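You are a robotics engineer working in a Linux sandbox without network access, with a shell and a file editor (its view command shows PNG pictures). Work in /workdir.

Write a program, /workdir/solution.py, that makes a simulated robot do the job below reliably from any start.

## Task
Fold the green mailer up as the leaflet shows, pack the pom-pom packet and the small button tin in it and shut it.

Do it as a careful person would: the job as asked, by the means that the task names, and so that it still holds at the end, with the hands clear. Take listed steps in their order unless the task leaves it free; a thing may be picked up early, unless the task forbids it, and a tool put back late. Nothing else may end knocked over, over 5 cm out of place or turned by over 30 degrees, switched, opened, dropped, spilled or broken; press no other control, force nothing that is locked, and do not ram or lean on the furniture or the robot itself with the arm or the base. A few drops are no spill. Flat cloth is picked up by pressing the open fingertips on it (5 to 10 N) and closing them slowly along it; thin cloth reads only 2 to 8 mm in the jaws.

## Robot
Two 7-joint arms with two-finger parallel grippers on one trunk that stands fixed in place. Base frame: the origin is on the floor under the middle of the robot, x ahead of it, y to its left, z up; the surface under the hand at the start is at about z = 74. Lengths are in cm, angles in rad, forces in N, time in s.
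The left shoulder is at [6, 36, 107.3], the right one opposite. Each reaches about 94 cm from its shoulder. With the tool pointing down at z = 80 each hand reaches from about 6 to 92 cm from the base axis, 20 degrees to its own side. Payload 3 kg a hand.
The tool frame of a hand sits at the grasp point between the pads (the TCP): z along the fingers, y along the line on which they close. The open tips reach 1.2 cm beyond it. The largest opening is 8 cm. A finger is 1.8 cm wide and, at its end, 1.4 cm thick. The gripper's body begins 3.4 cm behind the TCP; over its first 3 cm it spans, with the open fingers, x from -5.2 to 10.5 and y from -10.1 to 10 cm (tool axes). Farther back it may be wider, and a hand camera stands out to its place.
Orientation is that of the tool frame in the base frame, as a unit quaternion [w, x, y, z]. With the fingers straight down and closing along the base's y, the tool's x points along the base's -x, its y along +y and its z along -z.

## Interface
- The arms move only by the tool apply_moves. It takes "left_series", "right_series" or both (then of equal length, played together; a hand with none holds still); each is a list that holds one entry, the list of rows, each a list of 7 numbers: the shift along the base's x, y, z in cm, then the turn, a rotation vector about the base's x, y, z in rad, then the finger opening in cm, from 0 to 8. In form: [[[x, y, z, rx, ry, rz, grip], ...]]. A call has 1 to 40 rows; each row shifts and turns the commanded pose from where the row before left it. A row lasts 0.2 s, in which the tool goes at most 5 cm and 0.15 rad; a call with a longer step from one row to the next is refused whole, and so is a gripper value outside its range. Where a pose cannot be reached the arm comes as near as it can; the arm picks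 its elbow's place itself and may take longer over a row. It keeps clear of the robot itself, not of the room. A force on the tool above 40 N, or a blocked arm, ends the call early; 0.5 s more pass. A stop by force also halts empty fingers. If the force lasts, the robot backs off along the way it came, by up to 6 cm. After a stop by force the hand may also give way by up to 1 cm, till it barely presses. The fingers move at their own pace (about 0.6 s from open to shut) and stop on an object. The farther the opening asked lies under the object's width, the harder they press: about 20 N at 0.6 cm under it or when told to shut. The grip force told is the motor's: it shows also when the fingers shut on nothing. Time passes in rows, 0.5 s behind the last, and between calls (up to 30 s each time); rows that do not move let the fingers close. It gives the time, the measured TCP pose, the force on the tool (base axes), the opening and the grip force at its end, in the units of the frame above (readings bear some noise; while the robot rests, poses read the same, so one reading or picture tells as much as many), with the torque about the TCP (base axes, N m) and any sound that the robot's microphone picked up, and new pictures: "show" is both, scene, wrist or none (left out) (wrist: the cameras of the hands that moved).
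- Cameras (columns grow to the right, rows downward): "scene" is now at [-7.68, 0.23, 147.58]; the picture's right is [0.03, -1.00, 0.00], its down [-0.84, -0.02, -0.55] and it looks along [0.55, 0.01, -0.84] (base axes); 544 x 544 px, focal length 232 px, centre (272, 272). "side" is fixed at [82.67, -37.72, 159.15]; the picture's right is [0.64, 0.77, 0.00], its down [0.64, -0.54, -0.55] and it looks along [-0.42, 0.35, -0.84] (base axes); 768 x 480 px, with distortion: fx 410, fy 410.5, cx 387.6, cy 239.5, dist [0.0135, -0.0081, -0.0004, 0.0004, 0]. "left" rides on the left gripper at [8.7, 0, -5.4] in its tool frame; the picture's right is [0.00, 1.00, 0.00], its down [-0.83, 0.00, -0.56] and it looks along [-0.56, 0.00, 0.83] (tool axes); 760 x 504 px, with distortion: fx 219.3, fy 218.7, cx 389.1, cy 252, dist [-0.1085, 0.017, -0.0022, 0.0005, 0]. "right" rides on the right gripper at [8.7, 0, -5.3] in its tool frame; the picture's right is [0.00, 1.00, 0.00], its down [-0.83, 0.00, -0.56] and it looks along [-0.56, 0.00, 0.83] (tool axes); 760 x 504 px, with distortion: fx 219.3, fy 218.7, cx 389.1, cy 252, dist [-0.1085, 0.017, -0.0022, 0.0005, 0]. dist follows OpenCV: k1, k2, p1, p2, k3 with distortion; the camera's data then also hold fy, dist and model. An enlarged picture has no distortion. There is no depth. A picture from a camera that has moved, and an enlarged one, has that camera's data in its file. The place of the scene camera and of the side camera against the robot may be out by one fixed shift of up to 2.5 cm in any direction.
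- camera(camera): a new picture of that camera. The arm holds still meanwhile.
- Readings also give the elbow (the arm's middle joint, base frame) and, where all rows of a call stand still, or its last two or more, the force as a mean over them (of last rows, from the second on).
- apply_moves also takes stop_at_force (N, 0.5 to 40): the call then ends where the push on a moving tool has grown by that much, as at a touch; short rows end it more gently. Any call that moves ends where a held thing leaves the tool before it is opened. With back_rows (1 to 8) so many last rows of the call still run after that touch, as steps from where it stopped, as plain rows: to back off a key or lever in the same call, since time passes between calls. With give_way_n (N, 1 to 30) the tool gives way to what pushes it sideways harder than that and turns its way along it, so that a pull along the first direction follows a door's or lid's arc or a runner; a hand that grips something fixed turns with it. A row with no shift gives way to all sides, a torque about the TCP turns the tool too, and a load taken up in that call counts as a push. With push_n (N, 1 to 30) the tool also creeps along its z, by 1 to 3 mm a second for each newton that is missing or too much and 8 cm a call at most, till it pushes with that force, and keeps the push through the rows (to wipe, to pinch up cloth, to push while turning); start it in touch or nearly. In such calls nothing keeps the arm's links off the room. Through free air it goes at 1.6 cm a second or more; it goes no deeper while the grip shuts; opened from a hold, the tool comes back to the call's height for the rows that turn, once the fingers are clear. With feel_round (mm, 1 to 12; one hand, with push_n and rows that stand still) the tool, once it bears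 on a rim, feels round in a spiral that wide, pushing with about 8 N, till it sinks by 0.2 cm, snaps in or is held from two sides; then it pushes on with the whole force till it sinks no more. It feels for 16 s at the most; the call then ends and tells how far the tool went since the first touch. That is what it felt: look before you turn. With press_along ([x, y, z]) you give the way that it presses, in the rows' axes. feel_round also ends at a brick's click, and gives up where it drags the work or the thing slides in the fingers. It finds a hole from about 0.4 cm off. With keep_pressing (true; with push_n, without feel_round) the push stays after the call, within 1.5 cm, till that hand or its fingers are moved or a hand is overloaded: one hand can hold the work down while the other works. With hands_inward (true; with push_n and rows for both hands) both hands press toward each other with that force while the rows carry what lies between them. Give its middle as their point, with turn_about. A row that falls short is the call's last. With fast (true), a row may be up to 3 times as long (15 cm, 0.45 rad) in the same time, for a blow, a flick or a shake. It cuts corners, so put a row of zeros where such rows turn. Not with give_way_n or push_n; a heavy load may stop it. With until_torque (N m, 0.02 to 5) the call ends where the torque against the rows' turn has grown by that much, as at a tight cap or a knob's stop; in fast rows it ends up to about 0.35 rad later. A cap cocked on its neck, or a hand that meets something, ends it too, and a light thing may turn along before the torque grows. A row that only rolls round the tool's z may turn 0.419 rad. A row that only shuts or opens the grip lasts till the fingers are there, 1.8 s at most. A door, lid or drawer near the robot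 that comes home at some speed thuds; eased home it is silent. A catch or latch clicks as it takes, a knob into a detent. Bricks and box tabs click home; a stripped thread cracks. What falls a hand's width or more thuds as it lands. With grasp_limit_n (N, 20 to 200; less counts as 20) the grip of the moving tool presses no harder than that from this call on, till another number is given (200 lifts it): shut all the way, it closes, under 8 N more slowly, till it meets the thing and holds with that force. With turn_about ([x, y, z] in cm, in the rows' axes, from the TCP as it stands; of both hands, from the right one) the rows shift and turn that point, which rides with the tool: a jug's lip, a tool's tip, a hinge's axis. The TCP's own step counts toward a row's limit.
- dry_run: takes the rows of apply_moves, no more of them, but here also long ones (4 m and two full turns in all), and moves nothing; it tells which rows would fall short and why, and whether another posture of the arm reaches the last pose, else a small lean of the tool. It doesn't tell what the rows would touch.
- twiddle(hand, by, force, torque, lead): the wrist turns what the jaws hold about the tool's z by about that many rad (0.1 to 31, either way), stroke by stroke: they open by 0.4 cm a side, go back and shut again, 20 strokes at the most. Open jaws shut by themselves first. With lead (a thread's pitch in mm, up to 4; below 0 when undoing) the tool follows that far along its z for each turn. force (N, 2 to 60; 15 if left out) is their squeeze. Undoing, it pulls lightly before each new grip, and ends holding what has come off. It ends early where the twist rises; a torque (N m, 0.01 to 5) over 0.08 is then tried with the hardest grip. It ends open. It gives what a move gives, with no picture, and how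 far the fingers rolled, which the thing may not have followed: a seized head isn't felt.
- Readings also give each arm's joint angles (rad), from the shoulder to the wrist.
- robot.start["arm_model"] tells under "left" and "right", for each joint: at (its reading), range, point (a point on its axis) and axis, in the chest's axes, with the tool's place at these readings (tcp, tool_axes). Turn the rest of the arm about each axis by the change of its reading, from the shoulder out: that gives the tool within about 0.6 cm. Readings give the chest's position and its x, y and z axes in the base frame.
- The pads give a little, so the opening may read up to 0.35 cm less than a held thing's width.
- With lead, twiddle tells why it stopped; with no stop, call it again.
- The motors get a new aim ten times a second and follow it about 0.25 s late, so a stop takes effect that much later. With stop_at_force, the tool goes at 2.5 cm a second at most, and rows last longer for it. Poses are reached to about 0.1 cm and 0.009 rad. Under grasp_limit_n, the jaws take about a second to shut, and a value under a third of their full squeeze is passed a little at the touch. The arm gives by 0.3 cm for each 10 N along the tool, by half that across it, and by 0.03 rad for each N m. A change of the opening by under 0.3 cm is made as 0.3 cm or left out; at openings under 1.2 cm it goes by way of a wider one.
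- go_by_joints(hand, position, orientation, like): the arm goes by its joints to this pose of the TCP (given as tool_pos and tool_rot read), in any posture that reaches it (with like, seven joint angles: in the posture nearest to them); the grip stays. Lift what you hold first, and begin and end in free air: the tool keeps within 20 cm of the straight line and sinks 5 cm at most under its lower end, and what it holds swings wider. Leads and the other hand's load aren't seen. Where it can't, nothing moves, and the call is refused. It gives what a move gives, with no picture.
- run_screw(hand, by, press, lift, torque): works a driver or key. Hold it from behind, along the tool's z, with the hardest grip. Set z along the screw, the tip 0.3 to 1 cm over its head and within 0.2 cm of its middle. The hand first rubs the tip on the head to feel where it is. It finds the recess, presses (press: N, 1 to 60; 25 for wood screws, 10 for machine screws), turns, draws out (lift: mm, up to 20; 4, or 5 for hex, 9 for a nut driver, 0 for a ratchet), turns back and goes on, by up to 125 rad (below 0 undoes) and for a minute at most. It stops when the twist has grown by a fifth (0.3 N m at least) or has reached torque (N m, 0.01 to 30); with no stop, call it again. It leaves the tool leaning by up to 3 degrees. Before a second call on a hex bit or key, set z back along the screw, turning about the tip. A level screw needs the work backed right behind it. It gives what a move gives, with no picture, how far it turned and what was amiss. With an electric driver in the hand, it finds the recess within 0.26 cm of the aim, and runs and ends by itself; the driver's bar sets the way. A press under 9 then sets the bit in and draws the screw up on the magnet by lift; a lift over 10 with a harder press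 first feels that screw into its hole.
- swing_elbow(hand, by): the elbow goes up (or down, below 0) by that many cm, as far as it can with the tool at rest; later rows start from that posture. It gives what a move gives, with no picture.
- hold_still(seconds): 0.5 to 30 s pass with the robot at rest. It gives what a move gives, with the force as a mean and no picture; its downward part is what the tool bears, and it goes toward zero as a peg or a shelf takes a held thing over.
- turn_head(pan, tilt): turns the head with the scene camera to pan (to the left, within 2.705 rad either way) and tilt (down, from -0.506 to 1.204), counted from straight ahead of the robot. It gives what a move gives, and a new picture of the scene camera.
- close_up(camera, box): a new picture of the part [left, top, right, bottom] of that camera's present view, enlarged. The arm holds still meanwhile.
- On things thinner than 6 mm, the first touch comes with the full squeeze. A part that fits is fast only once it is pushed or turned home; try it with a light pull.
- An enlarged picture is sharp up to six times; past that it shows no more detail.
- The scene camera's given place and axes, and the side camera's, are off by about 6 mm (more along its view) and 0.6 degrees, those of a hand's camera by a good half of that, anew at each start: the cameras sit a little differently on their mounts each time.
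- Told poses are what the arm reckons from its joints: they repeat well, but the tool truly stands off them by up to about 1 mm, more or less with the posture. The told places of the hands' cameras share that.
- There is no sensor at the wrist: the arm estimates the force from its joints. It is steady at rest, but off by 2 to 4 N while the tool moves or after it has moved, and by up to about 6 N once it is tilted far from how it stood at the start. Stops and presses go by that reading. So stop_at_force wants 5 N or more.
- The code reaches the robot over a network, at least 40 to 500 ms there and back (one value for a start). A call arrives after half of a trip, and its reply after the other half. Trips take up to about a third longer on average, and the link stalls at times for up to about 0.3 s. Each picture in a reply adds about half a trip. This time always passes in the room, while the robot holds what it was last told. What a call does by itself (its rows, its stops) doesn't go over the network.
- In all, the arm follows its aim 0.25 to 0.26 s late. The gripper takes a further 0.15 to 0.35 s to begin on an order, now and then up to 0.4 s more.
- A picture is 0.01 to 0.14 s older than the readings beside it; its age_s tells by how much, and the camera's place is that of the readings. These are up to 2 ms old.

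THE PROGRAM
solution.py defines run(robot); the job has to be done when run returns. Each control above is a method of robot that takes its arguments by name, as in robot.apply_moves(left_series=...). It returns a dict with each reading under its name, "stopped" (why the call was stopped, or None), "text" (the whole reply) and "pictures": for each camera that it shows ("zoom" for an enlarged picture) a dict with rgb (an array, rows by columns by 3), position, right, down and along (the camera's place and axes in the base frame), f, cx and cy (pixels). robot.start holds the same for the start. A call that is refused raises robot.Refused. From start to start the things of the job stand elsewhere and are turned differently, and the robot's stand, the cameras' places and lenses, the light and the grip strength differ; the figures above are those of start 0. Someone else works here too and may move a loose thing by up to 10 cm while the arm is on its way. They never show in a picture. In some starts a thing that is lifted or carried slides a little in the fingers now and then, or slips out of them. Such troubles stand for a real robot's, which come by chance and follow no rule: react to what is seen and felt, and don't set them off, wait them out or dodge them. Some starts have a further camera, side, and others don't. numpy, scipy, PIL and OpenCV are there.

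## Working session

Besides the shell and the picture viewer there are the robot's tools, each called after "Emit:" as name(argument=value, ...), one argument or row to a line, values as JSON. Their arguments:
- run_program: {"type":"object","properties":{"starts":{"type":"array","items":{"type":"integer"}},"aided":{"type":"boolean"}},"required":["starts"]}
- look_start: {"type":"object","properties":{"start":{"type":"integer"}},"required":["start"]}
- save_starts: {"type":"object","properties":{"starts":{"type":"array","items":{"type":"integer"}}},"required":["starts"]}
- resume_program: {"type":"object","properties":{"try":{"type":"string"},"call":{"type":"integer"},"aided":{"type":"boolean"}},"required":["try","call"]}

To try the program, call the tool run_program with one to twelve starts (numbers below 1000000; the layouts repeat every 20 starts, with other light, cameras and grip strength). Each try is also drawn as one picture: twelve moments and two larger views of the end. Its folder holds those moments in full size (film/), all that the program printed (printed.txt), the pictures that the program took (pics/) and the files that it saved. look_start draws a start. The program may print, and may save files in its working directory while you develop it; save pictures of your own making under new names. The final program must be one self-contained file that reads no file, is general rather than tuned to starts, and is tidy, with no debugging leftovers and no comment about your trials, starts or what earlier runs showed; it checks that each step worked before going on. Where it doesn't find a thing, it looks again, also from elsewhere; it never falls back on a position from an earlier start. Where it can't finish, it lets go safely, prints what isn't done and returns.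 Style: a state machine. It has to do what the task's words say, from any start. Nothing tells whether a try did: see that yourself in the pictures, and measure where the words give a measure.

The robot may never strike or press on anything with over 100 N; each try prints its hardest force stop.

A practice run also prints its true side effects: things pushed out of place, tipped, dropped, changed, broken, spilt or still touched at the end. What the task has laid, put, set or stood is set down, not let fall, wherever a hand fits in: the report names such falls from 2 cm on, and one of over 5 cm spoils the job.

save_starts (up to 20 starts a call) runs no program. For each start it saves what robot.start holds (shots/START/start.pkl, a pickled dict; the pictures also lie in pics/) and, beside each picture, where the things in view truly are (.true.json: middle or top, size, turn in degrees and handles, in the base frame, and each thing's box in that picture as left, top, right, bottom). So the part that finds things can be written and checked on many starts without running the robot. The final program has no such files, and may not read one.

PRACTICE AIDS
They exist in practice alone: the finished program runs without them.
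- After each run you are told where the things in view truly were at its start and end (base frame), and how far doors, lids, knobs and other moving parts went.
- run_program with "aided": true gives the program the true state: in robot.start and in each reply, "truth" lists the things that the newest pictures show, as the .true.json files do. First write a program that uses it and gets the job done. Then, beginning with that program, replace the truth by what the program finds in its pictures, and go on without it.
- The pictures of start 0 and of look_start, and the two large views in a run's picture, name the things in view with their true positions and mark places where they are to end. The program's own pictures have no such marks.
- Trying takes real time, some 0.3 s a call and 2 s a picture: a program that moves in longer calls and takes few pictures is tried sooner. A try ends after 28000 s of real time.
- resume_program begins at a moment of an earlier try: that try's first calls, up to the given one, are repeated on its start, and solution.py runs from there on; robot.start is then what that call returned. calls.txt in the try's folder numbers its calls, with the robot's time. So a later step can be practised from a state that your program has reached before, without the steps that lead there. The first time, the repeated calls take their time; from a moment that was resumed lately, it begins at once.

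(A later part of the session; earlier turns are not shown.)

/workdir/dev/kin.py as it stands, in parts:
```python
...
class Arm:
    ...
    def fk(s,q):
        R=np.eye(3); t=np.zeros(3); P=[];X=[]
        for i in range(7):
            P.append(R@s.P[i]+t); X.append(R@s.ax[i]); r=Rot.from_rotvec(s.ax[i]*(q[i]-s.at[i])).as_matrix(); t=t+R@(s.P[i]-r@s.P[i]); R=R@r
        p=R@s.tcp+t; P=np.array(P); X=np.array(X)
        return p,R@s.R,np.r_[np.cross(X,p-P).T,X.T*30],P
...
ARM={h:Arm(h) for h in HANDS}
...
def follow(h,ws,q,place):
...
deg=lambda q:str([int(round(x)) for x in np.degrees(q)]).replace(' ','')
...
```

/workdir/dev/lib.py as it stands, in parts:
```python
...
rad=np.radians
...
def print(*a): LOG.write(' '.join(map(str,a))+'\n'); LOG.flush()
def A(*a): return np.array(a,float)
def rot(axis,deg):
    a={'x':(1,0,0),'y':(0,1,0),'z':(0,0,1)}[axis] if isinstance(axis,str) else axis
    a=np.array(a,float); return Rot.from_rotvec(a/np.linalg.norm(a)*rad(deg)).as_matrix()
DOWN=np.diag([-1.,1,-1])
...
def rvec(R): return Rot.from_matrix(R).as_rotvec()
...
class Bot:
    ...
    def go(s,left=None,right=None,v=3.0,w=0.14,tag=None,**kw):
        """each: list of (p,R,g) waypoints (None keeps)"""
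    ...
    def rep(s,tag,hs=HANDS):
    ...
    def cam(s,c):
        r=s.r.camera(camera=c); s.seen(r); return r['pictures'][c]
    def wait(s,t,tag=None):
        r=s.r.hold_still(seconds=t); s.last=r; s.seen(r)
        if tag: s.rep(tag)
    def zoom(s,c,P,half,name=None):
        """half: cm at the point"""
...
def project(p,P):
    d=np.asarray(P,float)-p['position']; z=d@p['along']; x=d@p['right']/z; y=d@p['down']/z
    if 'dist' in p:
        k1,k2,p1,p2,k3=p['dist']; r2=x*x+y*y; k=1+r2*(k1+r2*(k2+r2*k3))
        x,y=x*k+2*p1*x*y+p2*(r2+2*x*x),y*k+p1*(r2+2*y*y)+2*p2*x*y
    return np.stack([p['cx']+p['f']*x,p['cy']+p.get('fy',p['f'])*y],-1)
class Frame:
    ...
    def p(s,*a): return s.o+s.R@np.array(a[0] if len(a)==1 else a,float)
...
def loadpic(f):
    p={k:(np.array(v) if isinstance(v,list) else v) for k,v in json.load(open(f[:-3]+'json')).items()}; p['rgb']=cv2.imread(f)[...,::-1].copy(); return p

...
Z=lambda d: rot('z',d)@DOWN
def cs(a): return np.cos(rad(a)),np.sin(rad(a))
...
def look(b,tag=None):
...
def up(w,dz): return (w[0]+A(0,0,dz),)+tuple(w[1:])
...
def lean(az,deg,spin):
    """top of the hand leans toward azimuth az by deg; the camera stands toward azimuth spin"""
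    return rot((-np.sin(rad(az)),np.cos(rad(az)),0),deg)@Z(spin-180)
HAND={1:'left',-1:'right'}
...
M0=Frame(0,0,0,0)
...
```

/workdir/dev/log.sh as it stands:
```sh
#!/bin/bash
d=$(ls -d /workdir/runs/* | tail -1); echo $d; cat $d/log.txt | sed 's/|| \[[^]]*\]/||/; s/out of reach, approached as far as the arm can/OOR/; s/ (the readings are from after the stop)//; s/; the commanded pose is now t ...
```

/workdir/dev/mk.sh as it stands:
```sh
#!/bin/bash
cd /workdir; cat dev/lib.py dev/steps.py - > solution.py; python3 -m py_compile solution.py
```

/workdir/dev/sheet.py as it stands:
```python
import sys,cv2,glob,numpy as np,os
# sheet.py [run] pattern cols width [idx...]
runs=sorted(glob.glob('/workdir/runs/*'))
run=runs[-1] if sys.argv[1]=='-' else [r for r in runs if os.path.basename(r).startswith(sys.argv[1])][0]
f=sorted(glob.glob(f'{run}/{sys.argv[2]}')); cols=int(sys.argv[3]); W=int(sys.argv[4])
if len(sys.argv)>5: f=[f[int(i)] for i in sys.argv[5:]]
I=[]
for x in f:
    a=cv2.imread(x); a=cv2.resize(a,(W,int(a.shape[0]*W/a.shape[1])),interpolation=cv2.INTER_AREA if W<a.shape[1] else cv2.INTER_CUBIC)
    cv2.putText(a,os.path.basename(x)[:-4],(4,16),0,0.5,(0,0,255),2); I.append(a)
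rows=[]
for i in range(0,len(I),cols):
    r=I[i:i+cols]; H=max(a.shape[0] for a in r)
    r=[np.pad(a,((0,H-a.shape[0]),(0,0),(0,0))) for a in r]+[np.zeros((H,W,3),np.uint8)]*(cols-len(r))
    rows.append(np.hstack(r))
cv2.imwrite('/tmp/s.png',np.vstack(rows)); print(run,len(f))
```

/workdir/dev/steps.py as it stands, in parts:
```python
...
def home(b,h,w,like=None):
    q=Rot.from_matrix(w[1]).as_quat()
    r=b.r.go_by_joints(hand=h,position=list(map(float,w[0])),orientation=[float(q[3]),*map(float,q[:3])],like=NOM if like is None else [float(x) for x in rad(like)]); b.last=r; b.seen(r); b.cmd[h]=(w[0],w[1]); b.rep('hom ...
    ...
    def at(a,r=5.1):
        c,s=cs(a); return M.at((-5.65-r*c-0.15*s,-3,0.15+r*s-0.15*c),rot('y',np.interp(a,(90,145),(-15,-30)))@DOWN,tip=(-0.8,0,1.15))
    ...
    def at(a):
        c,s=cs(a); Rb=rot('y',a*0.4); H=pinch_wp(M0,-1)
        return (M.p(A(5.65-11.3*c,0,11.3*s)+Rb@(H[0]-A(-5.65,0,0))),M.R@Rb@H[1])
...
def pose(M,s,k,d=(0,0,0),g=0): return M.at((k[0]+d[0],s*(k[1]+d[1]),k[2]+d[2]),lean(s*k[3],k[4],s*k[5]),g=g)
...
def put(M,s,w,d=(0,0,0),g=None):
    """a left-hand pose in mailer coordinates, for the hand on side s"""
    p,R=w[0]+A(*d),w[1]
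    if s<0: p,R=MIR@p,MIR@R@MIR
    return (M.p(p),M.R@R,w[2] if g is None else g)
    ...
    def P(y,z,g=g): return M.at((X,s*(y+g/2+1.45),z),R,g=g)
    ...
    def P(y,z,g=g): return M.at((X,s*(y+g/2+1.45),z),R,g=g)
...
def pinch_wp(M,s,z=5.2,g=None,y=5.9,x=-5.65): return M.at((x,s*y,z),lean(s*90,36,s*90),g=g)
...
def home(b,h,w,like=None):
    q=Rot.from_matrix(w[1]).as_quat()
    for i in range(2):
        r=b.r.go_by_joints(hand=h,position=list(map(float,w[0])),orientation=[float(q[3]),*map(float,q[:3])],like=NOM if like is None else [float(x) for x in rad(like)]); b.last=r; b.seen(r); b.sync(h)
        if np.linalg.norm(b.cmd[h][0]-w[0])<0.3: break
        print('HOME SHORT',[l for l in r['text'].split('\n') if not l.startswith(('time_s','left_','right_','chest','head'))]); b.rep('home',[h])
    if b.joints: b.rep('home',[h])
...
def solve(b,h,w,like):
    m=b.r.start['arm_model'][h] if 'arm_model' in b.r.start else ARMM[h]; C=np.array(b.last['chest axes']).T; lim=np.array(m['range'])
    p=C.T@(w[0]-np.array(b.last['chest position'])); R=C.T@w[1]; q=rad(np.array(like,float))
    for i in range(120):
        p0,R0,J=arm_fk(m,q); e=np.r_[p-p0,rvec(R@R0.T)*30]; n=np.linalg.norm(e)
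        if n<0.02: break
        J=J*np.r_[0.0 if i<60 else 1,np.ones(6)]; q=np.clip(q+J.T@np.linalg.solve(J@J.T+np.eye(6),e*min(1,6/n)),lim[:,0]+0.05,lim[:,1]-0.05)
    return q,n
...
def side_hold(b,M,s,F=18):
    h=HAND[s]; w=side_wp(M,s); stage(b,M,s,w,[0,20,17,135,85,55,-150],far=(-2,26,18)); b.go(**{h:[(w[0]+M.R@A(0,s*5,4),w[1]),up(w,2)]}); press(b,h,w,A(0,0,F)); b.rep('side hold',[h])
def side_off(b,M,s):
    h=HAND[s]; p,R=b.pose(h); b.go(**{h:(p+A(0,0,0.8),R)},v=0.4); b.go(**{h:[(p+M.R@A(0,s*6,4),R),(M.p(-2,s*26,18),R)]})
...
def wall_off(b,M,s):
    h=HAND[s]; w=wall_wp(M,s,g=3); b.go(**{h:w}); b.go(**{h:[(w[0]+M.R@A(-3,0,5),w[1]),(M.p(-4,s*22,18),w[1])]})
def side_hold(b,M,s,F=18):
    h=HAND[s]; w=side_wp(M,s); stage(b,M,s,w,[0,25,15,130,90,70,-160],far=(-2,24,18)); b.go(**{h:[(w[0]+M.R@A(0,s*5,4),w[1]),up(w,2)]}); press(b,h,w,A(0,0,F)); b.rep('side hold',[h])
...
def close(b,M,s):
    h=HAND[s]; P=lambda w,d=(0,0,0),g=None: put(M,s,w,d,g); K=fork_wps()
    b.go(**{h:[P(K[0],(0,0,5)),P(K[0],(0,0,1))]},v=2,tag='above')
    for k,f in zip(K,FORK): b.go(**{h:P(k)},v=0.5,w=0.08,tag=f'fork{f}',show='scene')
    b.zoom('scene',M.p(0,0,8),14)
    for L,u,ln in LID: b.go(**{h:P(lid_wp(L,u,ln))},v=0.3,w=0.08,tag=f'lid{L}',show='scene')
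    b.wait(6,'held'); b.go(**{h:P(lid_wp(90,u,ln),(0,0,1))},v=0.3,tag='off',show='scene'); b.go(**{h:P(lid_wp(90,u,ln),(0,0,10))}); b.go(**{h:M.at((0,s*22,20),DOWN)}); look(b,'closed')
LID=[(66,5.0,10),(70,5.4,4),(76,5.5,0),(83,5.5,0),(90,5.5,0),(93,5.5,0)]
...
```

```bash
cd /workdir; dev/log.sh; python3 dev/sheet.py - 'pics/*zoom.png' 2 550 -2 -1
```

```text
/workdir/runs/047_start15
<start> [51.73 -0.15] 0.4 || -90 0 Lw=92 Rw=90 tuck=60 lid=-20 back=89
  press [-2. -0.  8.] [-2. -1. 11.] [-2. -1. 13.] moved [-0.1  -0.01 -0.51]
[side hold] t=940 |r ERR=[ 0.14 -0.03  0.54] 0d F=-1,-1,12 || -90 0 Lw=92 Rw=90 tuck=60 lid=-20 back=89
[above] t=942 |l F=0,1,3 || -90 0 Lw=92 Rw=90 tuck=69 lid=-22 back=89
[fork(-20, 70, 0)] t=943 |l F=-0,1,4 || -90 0 Lw=92 Rw=90 tuck=81 lid=-25 back=89
[fork(-15, 90, -3)] t=945 |l F=1,-1,3 g=4.25/0N || -90 0 Lw=92 Rw=90 tuck=95 lid=-20 back=89
[fork(-8, 106, -5)] t=946 |l ERR=[ 0.19 -0.07  0.67] 1d F=5,1,14 || -90 0 Lw=92 Rw=90 tuck=102 lid=-17 back=91
[fork(0, 109, -4)] t=948 |l ERR=[ 0.44 -0.06  1.38] 2d F=6,3,24 g=4.33/2N || -90 0 Lw=92 Rw=90 tuck=102 lid=-11 back=91
  STOP fork(15, 109, 2) stopped in row 6 (left hand): the force on the tool passed its limit at 41 N
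[fork(15, 109, 2)] t=950 |l F=0,-0,5 || -90 0 Lw=92 Rw=90 tuck=95 lid=-2 back=91
  STOP fork(30, 109, 8) stopped in row 8 (left hand): the force on the tool passed its limit at 43 N
[fork(30, 109, 8)] t=952 |l F=-1,2,7 || -90 0 Lw=91 Rw=90 tuck=93 lid=8 back=89
  STOP fork(45, 109, 14) stopped in row 8 (left hand): the force on the tool passed its limit at 46 N
[fork(45, 109, 14)] t=955 |l F=-2,2,10 || -90 1 Lw=91 Rw=90 tuck=93 lid=15 back=88
  STOP fork(55, 109, 17) stopped in row 7 (left hand): the force on the tool passed its limit at 45 N
[fork(55, 109, 17)] t=957 |l F=-4,2,10 || -90 2 Lw=91 Rw=90 tuck=91 lid=23 back=88
[fork(60, 108, 18)] t=960 |l ERR=[-0.05  0.   -0.38] 1d F=0,-0,3 || -97 0 Lw=91 Rw=90 tuck=62 lid=73
[fork(65, 106, 18)] t=962 |l ERR=[ 0.01  0.03 -0.36] 1d F=0,1,2 || -97 0 Lw=91 Rw=90 tuck=62 lid=77
[lid66] t=964 |l ERR=[ 0.02  0.01 -0.37] 1d F=2,0,1 || -98 1 Lw=91 Rw=90 tuck=62 lid=79
[lid70] t=965 |l ERR=[-0.01  0.06 -0.4 ] 1d F=1,0,0 || -98 0 Lw=91 Rw=90 tuck=62 lid=80
[lid76] t=966 |l ERR=[-0.03 -0.01 -0.33] 1d F=2,1,2 || -98 0 Lw=91 Rw=90 tuck=62 lid=80
[lid83] t=968 |l ERR=[-0.03  0.08 -0.4 ] 1d F=1,0,2 || -98 0 Lw=91 Rw=90 tuck=62 lid=82
[lid90] t=969 |l ERR=[ 0.05  0.04 -0.25] 1d F=1,1,3 || -98 0 Lw=91 Rw=90 tuck=62 lid=84
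[lid93] t=970 |l ERR=[-0.01  0.02 -0.25] 1d F=0,1,4 || -98 0 Lw=91 Rw=90 tuck=62 lid=85
[held] t=976 |l ERR=[-0.01  0.02 -0.28] 1d F=0,0,3 |r F=-1,2,-1 || -98 0 Lw=91 Rw=90 tuck=62 lid=85
[off] t=978 |l ERR=[-0.03  0.03 -0.37] 1d F=1,0,-1 || -98 0 Lw=91 Rw=90 tuck=62 lid=78
<closed> [59.69 -0.52] -8.3 || -98 0 Lw=91 Rw=90 tuck=62 lid=52 back=91
<end> [59.67 -0.53] -8.3 || -98 0 Lw=91 Rw=90 tuck=62
/workdir/runs/047_start15 2
```

View /tmp/s.png

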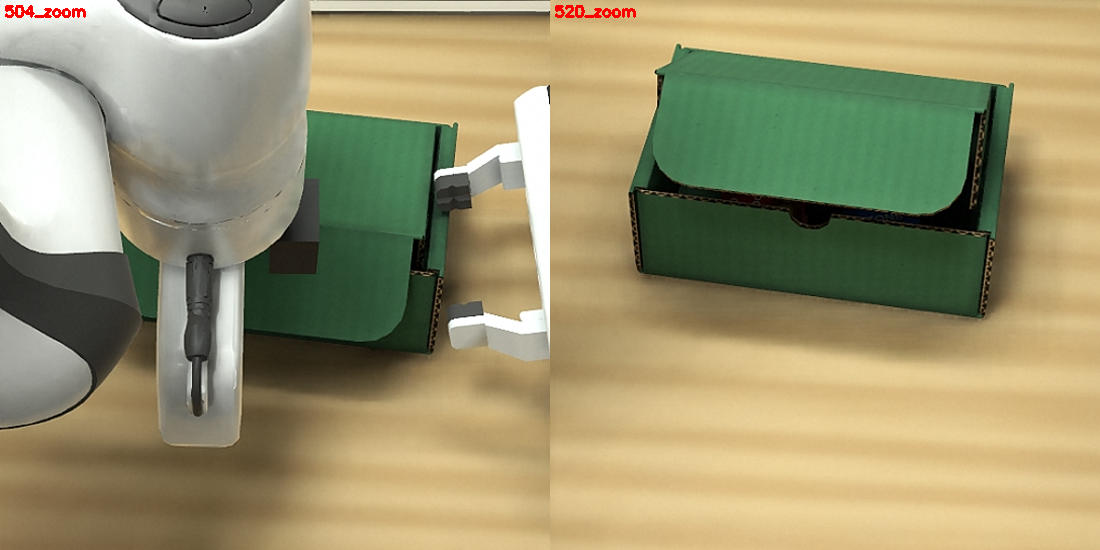

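```bash
cd /workdir; cat >> dev/steps.py <<'E'
def fork_wp(L,t=108,r=4.2,ln=18,y=3.0,extra=0):
    cl,sl=cs(L); cf,sf=cs(L+t); C=A(5.8-10.97*sl,y,6.45+10.97*cl); R=lean(180,ln,90); e=A(cs(ln)[0],0,cs(ln)[1])
    F=C+r*A(-sf,0,cf)+0.15*A(cf,0,sf); n=A(cl,0,sl); g=min(8,(0.15-(F-C)@n)/(e@n)+extra)
    return (F+e*g/2-1.2*R[:,2],R,g)
FORK=[(-20,70,-15,3.6),(-18,90,-15,3.6),(-17,104,-15,3.6),(-17,104,-15,2.4),(-17,104,-15,1.2),(-15,105,-15,0),(0,109,-13,0),(15,109,-5,0),(30,109,5,0),(45,109,14,0),(55,109,17,0),(60,108,18,0),(65,106,18,0)]
def fork_wps(): return [fork_wp(L,t,ln=ln,extra=x) for L,t,ln,x in FORK]
E
dev/mk.sh <<'E'
def run(robot):
    b=Bot(robot); b.watch=['lid','back','Lw','Rw','tuck']; M=look(b,'start'); b.grip['right']=0
    wall_off(b,M,-1); M=look(b); side_hold(b,M,-1); M=look(b); close(b,M,1); side_off(b,M,-1); b.wait(10); look(b,'end'); b.zoom('scene',M.p(0,0,6),14)
E
```

```text
(no output)
```

Emit:
resume_program(
  try="046_start15",
  call=415,
  aided=true,
)

```text
start 15: the program ran to its end; ended at 999 s after 46 calls; force stops 0; side effects: none; picture: runs/048_start15/film.png
truly, at the start (base frame, cm): green mailer middle [48.0, -5.0, 74.1], turned -71.0 degrees; pom-pom packet middle [48.7, 37.9, 74.9], turned 66.0 degrees; green mailer inside top [48.4, -4.8, 74.3], turned -71.0 degrees; small button tin middle [53.1, -38.1, 74.9], turned -72.0 degrees; green mailer left lid wing middle [61.1, 10.7, 74.1], turned to 0.0 degrees (shut 90.0, open 0.0); end board middle [55.5, 50.3, 79.1], turned -90.0 degrees; green mailer right inner wall middle [54.4, -23.3, 74.1], turned to 0.0 degrees (shut 90.0, open 0.0); green mailer left back ear middle [52.5, 8.7, 74.1], turned to 0.0 degrees (shut 90.0, open 0.0);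 green mailer right wall top middle [53.3, -20.1, 74.1], turned to 0.0 degrees (shut 90.0, open 0.0); green mailer right outer wall middle [52.1, -16.8, 74.1], turned to -0.0 degrees (shut 90.0, open 0.0); green mailer right front ear middle [43.6, -18.7, 74.1], turned to -0.0 degrees (shut 90.0, open 0.0); green mailer left inner wall middle [41.7, 13.4, 74.1], turned to 0.0 degrees (shut 90.0, open 0.0); green mailer left wall top middle [42.8, 10.1, 74.1], turned to 0.0 degrees (shut 90.0, open 0.0); green mailer right back ear middle [60.0, -13.0, 74.1], turned to 0.0 degrees (shut 90.0, open 0.0); green mailer left outer wall middle [43.9, 6.8, 74.1], turned to -0.0 degrees (shut 90.0, open 0.0); green mailer tuck flap middle [72.3, 3.5, 74.1], turned to -0.0 degrees (shut 90.0, open 0.0)
truly, at the end (base frame, cm): green mailer middle [51.7, -0.1, 74.1], turned -89.0 degrees; pom-pom packet middle [51.1, 2.8, 75.2], turned 1.0 degrees; green mailer inside top [52.1, -0.1, 74.3], turned -89.0 degrees; small button tin middle [50.6, -3.0, 75.2], turned -71.0 degrees; green mailer left lid wing middle [51.3, 8.1, 81.8], turned to 91.4 degrees (shut 90.0, open 0.0); green mailer left wall top middle [51.6, 8.9, 80.5], turned to 81.8 degrees (shut 90.0, open 0.0); green mailer right lid wing middle [51.5, -8.3, 81.8], turned to 89.8 degrees (shut 90.0, open 0.0); green mailer right wall top middle [51.8, -9.1, 80.5], turned to 83.7 degrees (shut 90.0, open 0.0); green mailer left outer wall middle [51.6, 9.3, 77.3], turned to 89.6 degrees (shut 90.0, open 0.0); green mailer left inner wall middle [51.6, 8.6, 77.4], turned to 97.5 degrees (shut 90.0, open 0.0); green mailer right outer wall middle [51.8, -9.4, 77.3], turned to 89.6 degrees (shut 90.0, open 0.0);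 green mailer right front ear middle [48.7, -9.1, 77.1], turned to 89.5 degrees (shut 90.0, open 0.0); green mailer right inner wall middle [51.8, -8.7, 77.4], turned to 95.6 degrees (shut 90.0, open 0.0); green mailer right back ear middle [54.9, -9.1, 77.1], turned to 89.5 degrees (shut 90.0, open 0.0); green mailer tuck flap middle [45.7, -0.2, 86.0], turned to 54.2 degrees (shut 90.0, open 0.0); green mailer lid middle [52.8, -0.1, 83.7], turned to 52.9 degrees (shut 90.0, open 0.0)
truly, parts that move: green mailer left lid wing turns from 90 (shut) to 0 (open) degrees: 0 at the start, 0 to 91.5 on the way, 91.4 at the end; green mailer right inner wall turns from 90 (shut) to 0 (open) degrees: 0 at the start, 0 to 97.5 on the way, 95.6 at the end; green mailer left back ear turns from 90 (shut) to 0 (open) degrees: 0 at the start, 0 to 89.5 on the way, 89.5 at the end; green mailer right wall top turns from 90 (shut) to 0 (open) degrees: 0 at the start, 0 to 83.7 on the way, 83.7 at the end; green mailer right outer wall turns from 90 (shut) to 0 (open) degrees: -0 at the start, -0 to 90.4 on the way, 89.6 at the end; green mailer right front ear turns from 90 (shut) to 0 (open) degrees: -0 at the start, -0 to 90 on the way, 89.5 at the end; green mailer left inner wall turns from 90 (shut) to 0 (open) degrees: 0 at the start, 0 to 97.7 on the way, 97.5 at the end; green mailer left wall top turns from 90 (shut) to 0 (open) degrees: 0 at the start, 0 to 81.8 on the way, 81.8 at the end
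```

```bash
cd /workdir; dev/log.sh; python3 dev/sheet.py - 'pics/*zoom.png' 2 550 -2 -1
```

```text
/workdir/runs/048_start15
<start> [51.73 -0.15] 0.4 || -90 0 Lw=92 Rw=90 tuck=60 lid=-20 back=89
  press [-1.  1.  8.] [-1.  0. 11.] [-0. -1. 14.] moved [-0.03  0.06 -0.5 ]
[side hold] t=940 |r ERR=[ 0.1  -0.03  0.54] 1d F=0,-0,12 || -90 0 Lw=92 Rw=90 tuck=60 lid=-20 back=89
[above] t=942 |l F=0,0,1 || -90 0 Lw=92 Rw=90 tuck=67 lid=-22 back=89
[fork(-20, 70, -15, 3.6)] t=943 |l F=1,-1,4 || -90 0 Lw=92 Rw=90 tuck=79 lid=-25 back=89
[fork(-18, 90, -15, 3.6)] t=945 |l F=2,0,2 || -90 0 Lw=92 Rw=90 tuck=94 lid=-23 back=89
[fork(-17, 104, -15, 3.6)] t=946 |l F=1,0,4 g=8.0/1N || -90 0 Lw=92 Rw=90 tuck=104 lid=-21 back=89
[fork(-17, 104, -15, 2.4)] t=947 |l F=3,-0,2 || -90 0 Lw=92 Rw=90 tuck=105 lid=-22 back=89
[fork(-17, 104, -15, 1.2)] t=949 |l F=3,-0,2 || -90 0 Lw=92 Rw=90 tuck=105 lid=-22 back=89
[fork(-15, 105, -15, 0)] t=950 |l ERR=[ 0.01 -0.02  0.28] 0d F=3,-1,5 || -90 0 Lw=92 Rw=90 tuck=101 lid=-16 back=90
[fork(0, 109, -13, 0)] t=952 |l F=3,1,3 || -90 0 Lw=91 Rw=90 tuck=108 lid=-2 back=91
[fork(15, 109, -5, 0)] t=954 |l F=2,-0,2 g=4.56/0N || -90 0 Lw=91 Rw=90 tuck=109 lid=13 back=91
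[fork(30, 109, 5, 0)] t=956 |l F=3,1,4 || -90 0 Lw=91 Rw=90 tuck=110 lid=26 back=91
[fork(45, 109, 14, 0)] t=958 |l F=1,-0,4 || -90 0 Lw=91 Rw=90 tuck=111 lid=41
[fork(55, 109, 17, 0)] t=960 |l ERR=[-0.05 -0.01  0.27] 0d F=-0,0,6 || -90 0 Lw=91 Rw=90 tuck=111 lid=50
[fork(60, 108, 18, 0)] t=961 |l F=0,1,3 || -90 0 Lw=91 Rw=90 tuck=111 lid=56
[fork(65, 106, 18, 0)] t=963 |l F=-0,0,4 || -90 0 Lw=91 Rw=90 tuck=110 lid=61
[lid66] t=965 |l F=3,-1,2 || -90 0 Lw=91 Rw=90 tuck=90 lid=62
[lid70] t=966 |l F=4,1,3 || -89 0 Lw=91 Rw=90 tuck=71 lid=67
[lid76] t=967 |l F=4,-1,4 || -89 0 Lw=91 Rw=90 tuck=65 lid=73
[lid83] t=968 |l F=2,0,4 || -89 0 Lw=91 Rw=90 tuck=65 lid=80
[lid90] t=970 |l ERR=[-0.01  0.02  0.31] 1d F=0,2,8 || -89 0 Lw=91 Rw=90 tuck=57 lid=85
[lid93] t=971 |l ERR=[0.   0.02 0.52] 1d F=-2,3,13 || -89 0 Lw=91 Rw=90 tuck=53 lid=86
[held] t=978 |l ERR=[0.01 0.01 0.5 ] 1d F=-1,3,13 |r ERR=[ 0.07 -0.02  0.54] 1d F=0,-0,11 || -89 0 Lw=91 Rw=90 tuck=53 lid=86
[off] t=979 |l F=3,-0,-1 || -89 0 Lw=91 Rw=90 tuck=53 lid=77
<closed> [51.66 -0.1 ] 0.9 || -89 0 Lw=91 Rw=90 tuck=54 lid=53 back=91
<end> [51.7 -0.1] 0.6 || -89 0 Lw=91 Rw=90
/workdir/runs/048_start15 2
```

View /tmp/s.png

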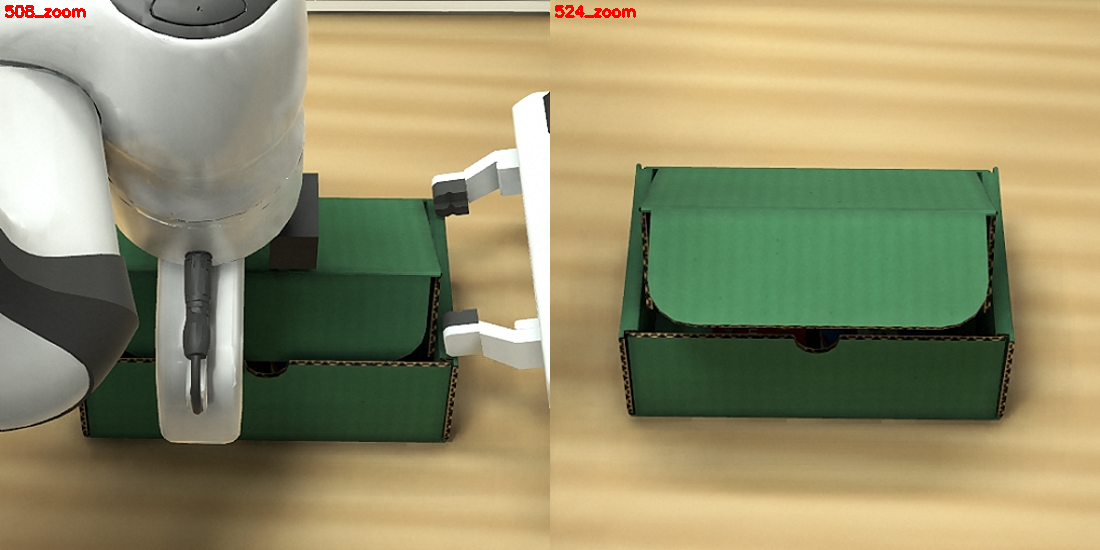

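```bash
cd /workdir; cat >> dev/steps.py <<'E'
def fork2(L,x,z=6.9,g=6.0,y=3.0):
    """front fingertip at (x,z), the rear one on the lid"""
    cl,sl=cs(L); d=0.15-((x-5.8)*cl+(z-6.45)*sl); ln=np.degrees(np.arcsin(d/g))-90+L
    R=lean(180,ln,90); e=A(cs(ln)[0],0,cs(ln)[1]); return (A(x,y,z)+e*g/2-1.2*R[:,2],R,g)
def close(b,M,s):
    h=HAND[s]; P=lambda w,d=(0,0,0),g=None: put(M,s,w,d,g); K=fork_wps()
    b.go(**{h:[P(K[0],(0,0,5)),P(K[0],(0,0,1))]},v=2)
    for k,f in zip(K[:-1],FORK): b.go(**{h:P(k)},v=0.5,w=0.08,tag=f'fork{f}' if f[0]>40 else None,show='scene' if f[0]>40 else 'none')
    for L,x in ((66,-4.8),(72,-4.9),(78,-5.1),(84,-5.6),(89,-6.0),(93,-6.0),(96,-6)):
        w=fork2(L,x,z=7.1 if L<80 else 7.3); b.go(**{h:P(w)},v=0.3,w=0.05,tag=f'lid{L}',show='scene')
    b.wait(6,'held'); b.go(**{h:P(w,(0,0,1))},v=0.3,tag='off',show='scene'); b.go(**{h:P(w,(0,0,10))}); b.go(**{h:M.at((0,s*22,20),DOWN)}); look(b,'closed')
E
dev/mk.sh <<'E'
def run(robot):
    b=Bot(robot); b.watch=['lid','back','Lw','Rw','tuck']; M=look(b,'start'); b.grip['right']=0
    wall_off(b,M,-1); M=look(b); side_hold(b,M,-1); M=look(b); close(b,M,1); side_off(b,M,-1); b.wait(10); look(b,'end'); b.zoom('scene',M.p(0,0,6),14)
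E
```

```text
(no output)
```

Emit:
resume_program(
  try="046_start15",
  call=415,
  aided=true,
)

```text
start 15: the program ran to its end; ended at 996 s after 45 calls; force stops 0; side effects: none; picture: runs/049_start15/film.png
truly, at the start (base frame, cm): green mailer middle [48.0, -5.0, 74.1], turned -71.0 degrees; pom-pom packet middle [48.7, 37.9, 74.9], turned 66.0 degrees; green mailer inside top [48.4, -4.8, 74.3], turned -71.0 degrees; small button tin middle [53.1, -38.1, 74.9], turned -72.0 degrees; green mailer left lid wing middle [61.1, 10.7, 74.1], turned to 0.0 degrees (shut 90.0, open 0.0); end board middle [55.5, 50.3, 79.1], turned -90.0 degrees; green mailer right inner wall middle [54.4, -23.3, 74.1], turned to 0.0 degrees (shut 90.0, open 0.0); green mailer left back ear middle [52.5, 8.7, 74.1], turned to 0.0 degrees (shut 90.0, open 0.0); green mailer right wall top middle [53.3, -20.1, 74.1], turned to 0.0 degrees (shut 90.0, open 0.0); green mailer right outer wall middle [52.1, -16.8, 74.1], turned to -0.0 degrees (shut 90.0, open 0.0); green mailer right front ear middle [43.6, -18.7, 74.1], turned to -0.0 degrees (shut 90.0, open 0.0); green mailer left inner wall middle [41.7, 13.4, 74.1], turned to 0.0 degrees (shut 90.0, open 0.0); green mailer left wall top middle [42.8, 10.1, 74.1], turned to 0.0 degrees (shut 90.0, open 0.0); green mailer right back ear middle [60.0, -13.0, 74.1], turned to 0.0 degrees (shut 90.0, open 0.0); green mailer left outer wall middle [43.9, 6.8, 74.1], turned to -0.0 degrees (shut 90.0, open 0.0); green mailer tuck flap middle [72.3, 3.5, 74.1], turned to -0.0 degrees (shut 90.0, open 0.0)
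truly, at the end (base frame, cm): green mailer middle [51.7, -0.1, 74.1], turned -89.0 degrees; pom-pom packet middle [51.1, 2.8, 75.2], turned 1.0 degrees; green mailer inside top [52.1, -0.1, 74.3], turned -89.0 degrees; small button tin middle [50.6, -3.0, 75.2], turned -71.0 degrees; green mailer left wall top middle [51.6, 8.9, 80.5], turned to 81.9 degrees (shut 90.0, open 0.0); green mailer right wall top middle [51.8, -9.1, 80.5], turned to 84.3 degrees (shut 90.0, open 0.0); green mailer left outer wall middle [51.6, 9.3, 77.3], turned to 89.6 degrees (shut 90.0, open 0.0); green mailer left lid wing middle [51.7, 8.0, 77.9], turned to 91.4 degrees (shut 90.0, open 0.0); green mailer left inner wall middle [51.6, 8.5, 77.4], turned to 97.4 degrees (shut 90.0, open 0.0); green mailer right outer wall middle [51.8, -9.4, 77.3], turned to 89.6 degrees (shut 90.0, open 0.0); green mailer right front ear middle [48.6, -9.1, 77.2], turned to 89.5 degrees (shut 90.0, open 0.0); green mailer right inner wall middle [51.8, -8.7, 77.4], turned to 95.0 degrees (shut 90.0, open 0.0); green mailer right lid wing middle [51.9, -8.3, 77.9], turned to 89.8 degrees (shut 90.0, open 0.0); green mailer right back ear middle [54.9, -9.1, 77.1], turned to 89.5 degrees (shut 90.0, open 0.0); green mailer lid middle [51.7, -0.1, 80.2], turned to 91.2 degrees (shut 90.0, open 0.0); green mailer back wall middle [57.3, 0.0, 77.3], turned to 91.1 degrees (shut 90.0, open 0.0)
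truly, parts that move: green mailer left lid wing turns from 90 (shut) to 0 (open) degrees: 0 at the start, 0 to 91.5 on the way, 91.4 at the end; green mailer right inner wall turns from 90 (shut) to 0 (open) degrees: 0 at the start, 0 to 97.5 on the way, 95 at the end; green mailer left back ear turns from 90 (shut) to 0 (open) degrees: 0 at the start, 0 to 89.5 on the way, 89.5 at the end; green mailer right wall top turns from 90 (shut) to 0 (open) degrees: 0 at the start, 0 to 84.3 on the way, 84.3 at the end; green mailer right outer wall turns from 90 (shut) to 0 (open) degrees: -0 at the start, -0 to 90.4 on the way, 89.6 at the end; green mailer right front ear turns from 90 (shut) to 0 (open) degrees: -0 at the start, -0 to 90 on the way, 89.5 at the end; green mailer left inner wall turns from 90 (shut) to 0 (open) degrees: 0 at the start, 0 to 97.7 on the way, 97.4 at the end; green mailer left wall top turns from 90 (shut) to 0 (open) degrees: 0 at the start, 0 to 81.9 on the way, 81.9 at the end
```

```bash
cd /workdir; dev/log.sh; python3 dev/sheet.py - 'pics/*zoom.png' 1 600 -1
```

```text
/workdir/runs/049_start15
<start> [51.73 -0.15] 0.4 || -90 0 Lw=92 Rw=90 tuck=60 lid=-20 back=89
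  press [-1.  0.  8.] [-1. -0. 12.] [-1. -1. 14.] moved [-0.06  0.05 -0.48]
[side hold] t=940 |r ERR=[0.13 0.01 0.52] 1d F=-0,-0,12 || -90 0 Lw=92 Rw=90 tuck=60 lid=-20 back=89
[fork(45, 109, 14, 0)] t=957 |l F=0,2,5 || -90 0 Lw=91 Rw=90 tuck=111 lid=41
[fork(55, 109, 17, 0)] t=959 |l ERR=[-0.1   0.    0.24] 0d F=-2,-0,5 || -90 0 Lw=91 Rw=90 tuck=111 lid=51
[fork(60, 108, 18, 0)] t=960 |l F=-2,1,6 || -90 0 Lw=91 Rw=90 tuck=110 lid=56
[lid66] t=961 |l ERR=[-0.13 -0.03  0.22] 0d F=-3,2,6 || -90 0 Lw=91 Rw=90 tuck=110 lid=61
[lid72] t=962 |l ERR=[-0.15 -0.06  0.32] 0d F=-3,1,6 || -90 0 Lw=91 Rw=90 tuck=106 lid=68
[lid78] t=964 |l ERR=[-0.13 -0.03  0.25] 1d F=-2,-1,7 || -90 0 Lw=91 Rw=90 tuck=101 lid=75
[lid84] t=965 |l F=3,-2,3 || -90 0 Lw=91 Rw=90 tuck=98 lid=81
[lid89] t=966 |l ERR=[ 0.12 -0.    0.24] 0d F=4,1,6 || -90 0 Lw=91 Rw=90 tuck=94 lid=85
[lid93] t=967 |l ERR=[0.11 0.01 0.29] 1d F=4,1,7 || -89 0 Lw=91 Rw=90 tuck=88 lid=91
[lid96] t=968 |l ERR=[ 0.21 -0.02  0.55] 1d F=0,3,12 || -89 0 Lw=91 Rw=90 tuck=88 lid=91
[held] t=975 |l ERR=[ 0.22 -0.01  0.54] 1d F=-0,1,12 |r ERR=[0.06 0.   0.51] 1d F=-0,0,12 || -89 0 Lw=91 Rw=90 tuck=88 lid=91
[off] t=977 |l F=2,-0,-0 || -89 0 Lw=91 Rw=90 tuck=88 lid=91
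<closed> [51.67 -0.07] 0.7 || -89 0 Lw=91 Rw=90 tuck=88 lid=91 back=91
<end> [51.7 -0.1] 0.6 || -89 0 Lw=91 Rw=90
/workdir/runs/049_start15 1
```

View /tmp/s.png

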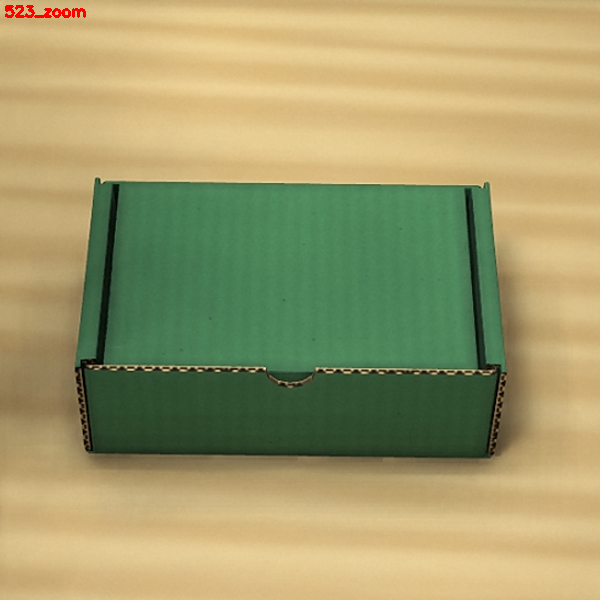

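```bash
cd /workdir
cp dev/steps.py dev/steps_proven.py
cat > /tmp/t.py <<'E'
from lib import *
import glob
I=[]
for n in range(20):
    p=loadpic(glob.glob(f'/workdir/shots/{n}/pics/*scene.png')[0])
    X,Y=np.meshgrid(np.arange(105,10,-0.4),np.arange(75,-65,-0.4),indexing='ij')
    uv=project(p,np.stack([X,Y,X*0+74],-1).reshape(-1,3)).reshape(*X.shape,2).astype(np.float32)
    a=cv2.remap(p['rgb'],uv[...,0]-0.5,uv[...,1]-0.5,cv2.INTER_LINEAR)[...,::-1].copy()
    for x in (20,40,60,80): cv2.line(a,(0,int((105-x)/0.4)),(8,int((105-x)/0.4)),(0,0,255),2)
    cv2.putText(a,str(n),(4,20),0,0.7,(0,0,255),2); I.append(a)
cv2.imwrite('/tmp/s.png',np.vstack([np.hstack(I[i:i+5]) for i in range(0,20,5)]))
E
dev/py /tmp/t.py
```

```text
(no output)
```

View /tmp/s.png

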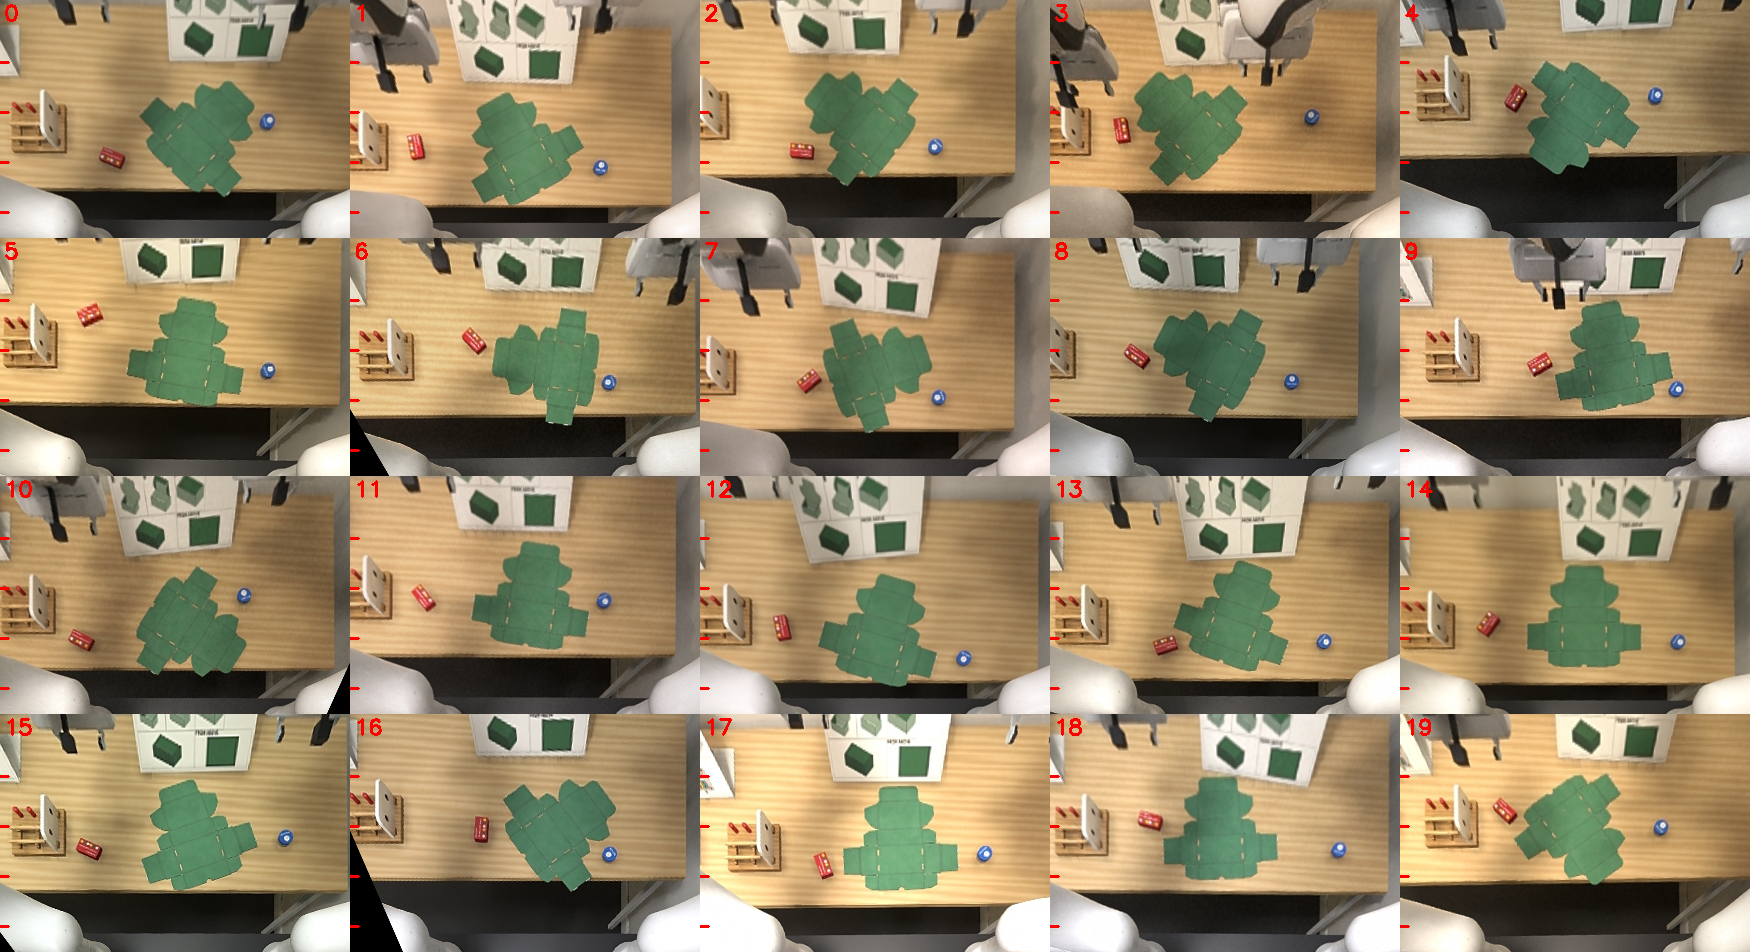

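```bash
cd /workdir; cat > /tmp/t.py <<'E'
from kin import *
exec(open('/workdir/dev/steps.py').read())
def best(h,ws,place,n=14,seed=0):
    a=ARM[h]; rng=np.random.default_rng(seed); out=[]
    for q1 in (-40,-20,0,20,40,60):
        for q5 in (-130,0,130):
            for q7 in (-150,-20,90):
                q=rad(A(q1,20,50-q1,150,q5,20,q7)); p=ws[0][0]+A(*place,74)
                for i in range(60):
                    p0,R0,J,_=a.fk(q); e=np.r_[p-p0,rvec(ws[0][1]@R0.T)*30]; nn=np.linalg.norm(e)
                    if nn<0.02: break
                    J=J[:,1:]; q[1:]=np.clip(q[1:]+np.linalg.solve(J.T@J+np.eye(6),J.T@e*min(1,8/nn)),a.lim[1:,0],a.lim[1:,1])
                if nn<0.05 and not any(np.abs(q-o[1][0]).max()<0.05 for o in out):
                    Q,m=follow(h,ws,q,place); out.append((m,Q))
    out.sort(key=lambda o:-o[0][0]+100*o[0][2]); return out
def at(a,ln,spin,y=-3,r=5.1):
    c,s=cs(a); return M0.at((-5.65-r*c-0.15*s,y,0.15+r*s-0.15*c),lean(180,ln,spin),g=0)
if __name__=='__main__':
  for x in (29,38,50):
    for spin in (180,0):
        ws=[at(0,28,spin,r=6.5),at(45,20,spin),at(90,15,spin),at(146,30,spin)]
        o=best('right',ws,(x,0)); print(x,spin)
        for m,Q in o[:3]: print('   ',m,deg(Q[0]),deg(Q[-1]))
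    RH=rot('y',38)@DOWN; o=best('left',[M0.at((0.5,2,0.8),RH),M0.at((10,4,0.8),RH)],(x,0)); print(' holder',[(m,deg(Q[0])) for m,Q in o[:2]])
    o=best('right',[pinch_wp(M0,-1),up(pinch_wp(M0,-1),10)],(x,0)); print(' pinch',[(m,deg(Q[0])) for m,Q in o[:2]])
E
cp /tmp/t.py dev/best.py; time dev/py /tmp/t.py
```

```text
29 180
    (18, 4, 0.0) [0,-76,123,153,95,38,38] [-15,-80,118,151,101,39,18]
    (17, 4, 0.0) [-20,-52,133,153,81,12,39] [-37,-50,130,150,89,7,14]
    (0, 7, 9.7) [0,55,67,155,-108,74,-204] [10,24,48,151,-101,42,-209]
29 0
    (18, 4, 0.0) [0,-76,123,153,95,38,-142] [-15,-80,118,151,101,39,-162]
    (18, 4, 0.0) [20,32,52,153,-100,50,-19] [8,25,50,151,-102,42,-31]
    (18, 4, 0.0) [40,24,33,153,-95,39,-17] [31,18,27,151,-99,33,-29]
 holder [((44, 4, 0.0), '[60,31,-14,130,41,57,13]'), ((43, 4, 0.0), '[40,30,6,131,30,52,20]')]
 pinch [((13, 5, 0.0), '[-40,51,60,155,-151,13,67]'), ((5, 4, 0.0), '[60,7,-2,160,135,26,-165]')]
38 180
    (23, 4, 0.0) [-40,-53,135,147,97,7,9] [-54,-52,130,141,98,7,-8]
    (20, 2, 0.0) [-20,-74,124,149,102,32,17] [-35,-78,117,143,104,34,1]
    (0, 7, 16.2) [20,28,38,149,-104,40,-206] [28,22,19,143,-102,28,-209]
38 0
    (24, 4, 0.0) [20,28,38,149,-104,40,-26] [14,24,33,143,-104,33,-39]
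    (24, 4, 0.0) [40,23,20,149,-102,32,-23] [35,21,12,143,-102,26,-36]
    (23, 4, 0.0) [0,39,56,150,-109,54,-30] [-9,35,55,144,-108,47,-43]
 holder [((53, 2, 0.0), '[20,38,18,117,13,58,28]'), ((53, 2, 0.0), '[40,37,-2,116,27,61,18]')]
 pinch [((17, 6, 0.0), '[-20,31,61,145,131,4,-189]'), ((15, 6, 0.0), '[-40,52,54,146,-130,4,40]')]
50 180
    (14, 2, 0.0) [-40,-81,120,139,108,36,-2] [-55,-84,113,130,106,39,-10]
    (0, 2, 0.0) [-40,98,70,146,-137,95,108] [-41,96,76,136,-134,88,98]
    (0, 6, 0.3) [60,39,8,137,76,-31,-12] [63,40,-7,122,95,-21,-40]
50 0
    (35, 4, 0.0) [20,29,25,139,-107,30,-38] [19,30,18,129,-100,24,-52]
    (34, 4, 0.0) [0,37,44,140,-110,41,-42] [-3,36,39,130,-105,36,-56]
    (34, 4, 0.0) [40,27,5,138,-105,22,-34] [41,29,-5,128,-97,15,-50]
 holder [((34, 2, 0.0), '[20,50,13,92,9,72,26]'), ((34, 2, 0.0), '[40,50,-11,91,27,76,15]')]
 pinch [((29, 4, 0.0), '[20,21,15,139,91,24,-143]'), ((29, 4, 0.0), '[40,21,-5,139,94,31,-143]')]
real	0m7.175s
user	0m7.309s
sys	0m0.048s
```

```bash
cd /workdir
dev/mk.sh <<'E'
def run(robot):
    import pickle
    b=Bot(robot); b.joints=True; M=look(b,'start'); D={'truth':dict(b.T),'scene':b.cam('scene')}; C=M.p(5,0,0)
    D['wide']=b.zoom('scene',A(52,0,74),50); D['zoom']=b.zoom('scene',C,30); D['wrist']=[]
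    b.go(left=(A(50,42,104),DOWN))
    for sp,d in ((-90,(0,-4)),(180,(-4,0)),(90,(0,4))):
        home(b,'right',(A(max(C[0]+d[0],42),C[1]+d[1],74+24),Z(sp)),[30,10,5,135,0,30,20-(sp%360-180)]); D['wrist'].append(b.cam('right')); D['wrist'][-1]['tool']=b.pose('right'); b.rep('view',['right'])
    pickle.dump(D,open('data.pkl','wb'))
E
```

```text
(no output)
```

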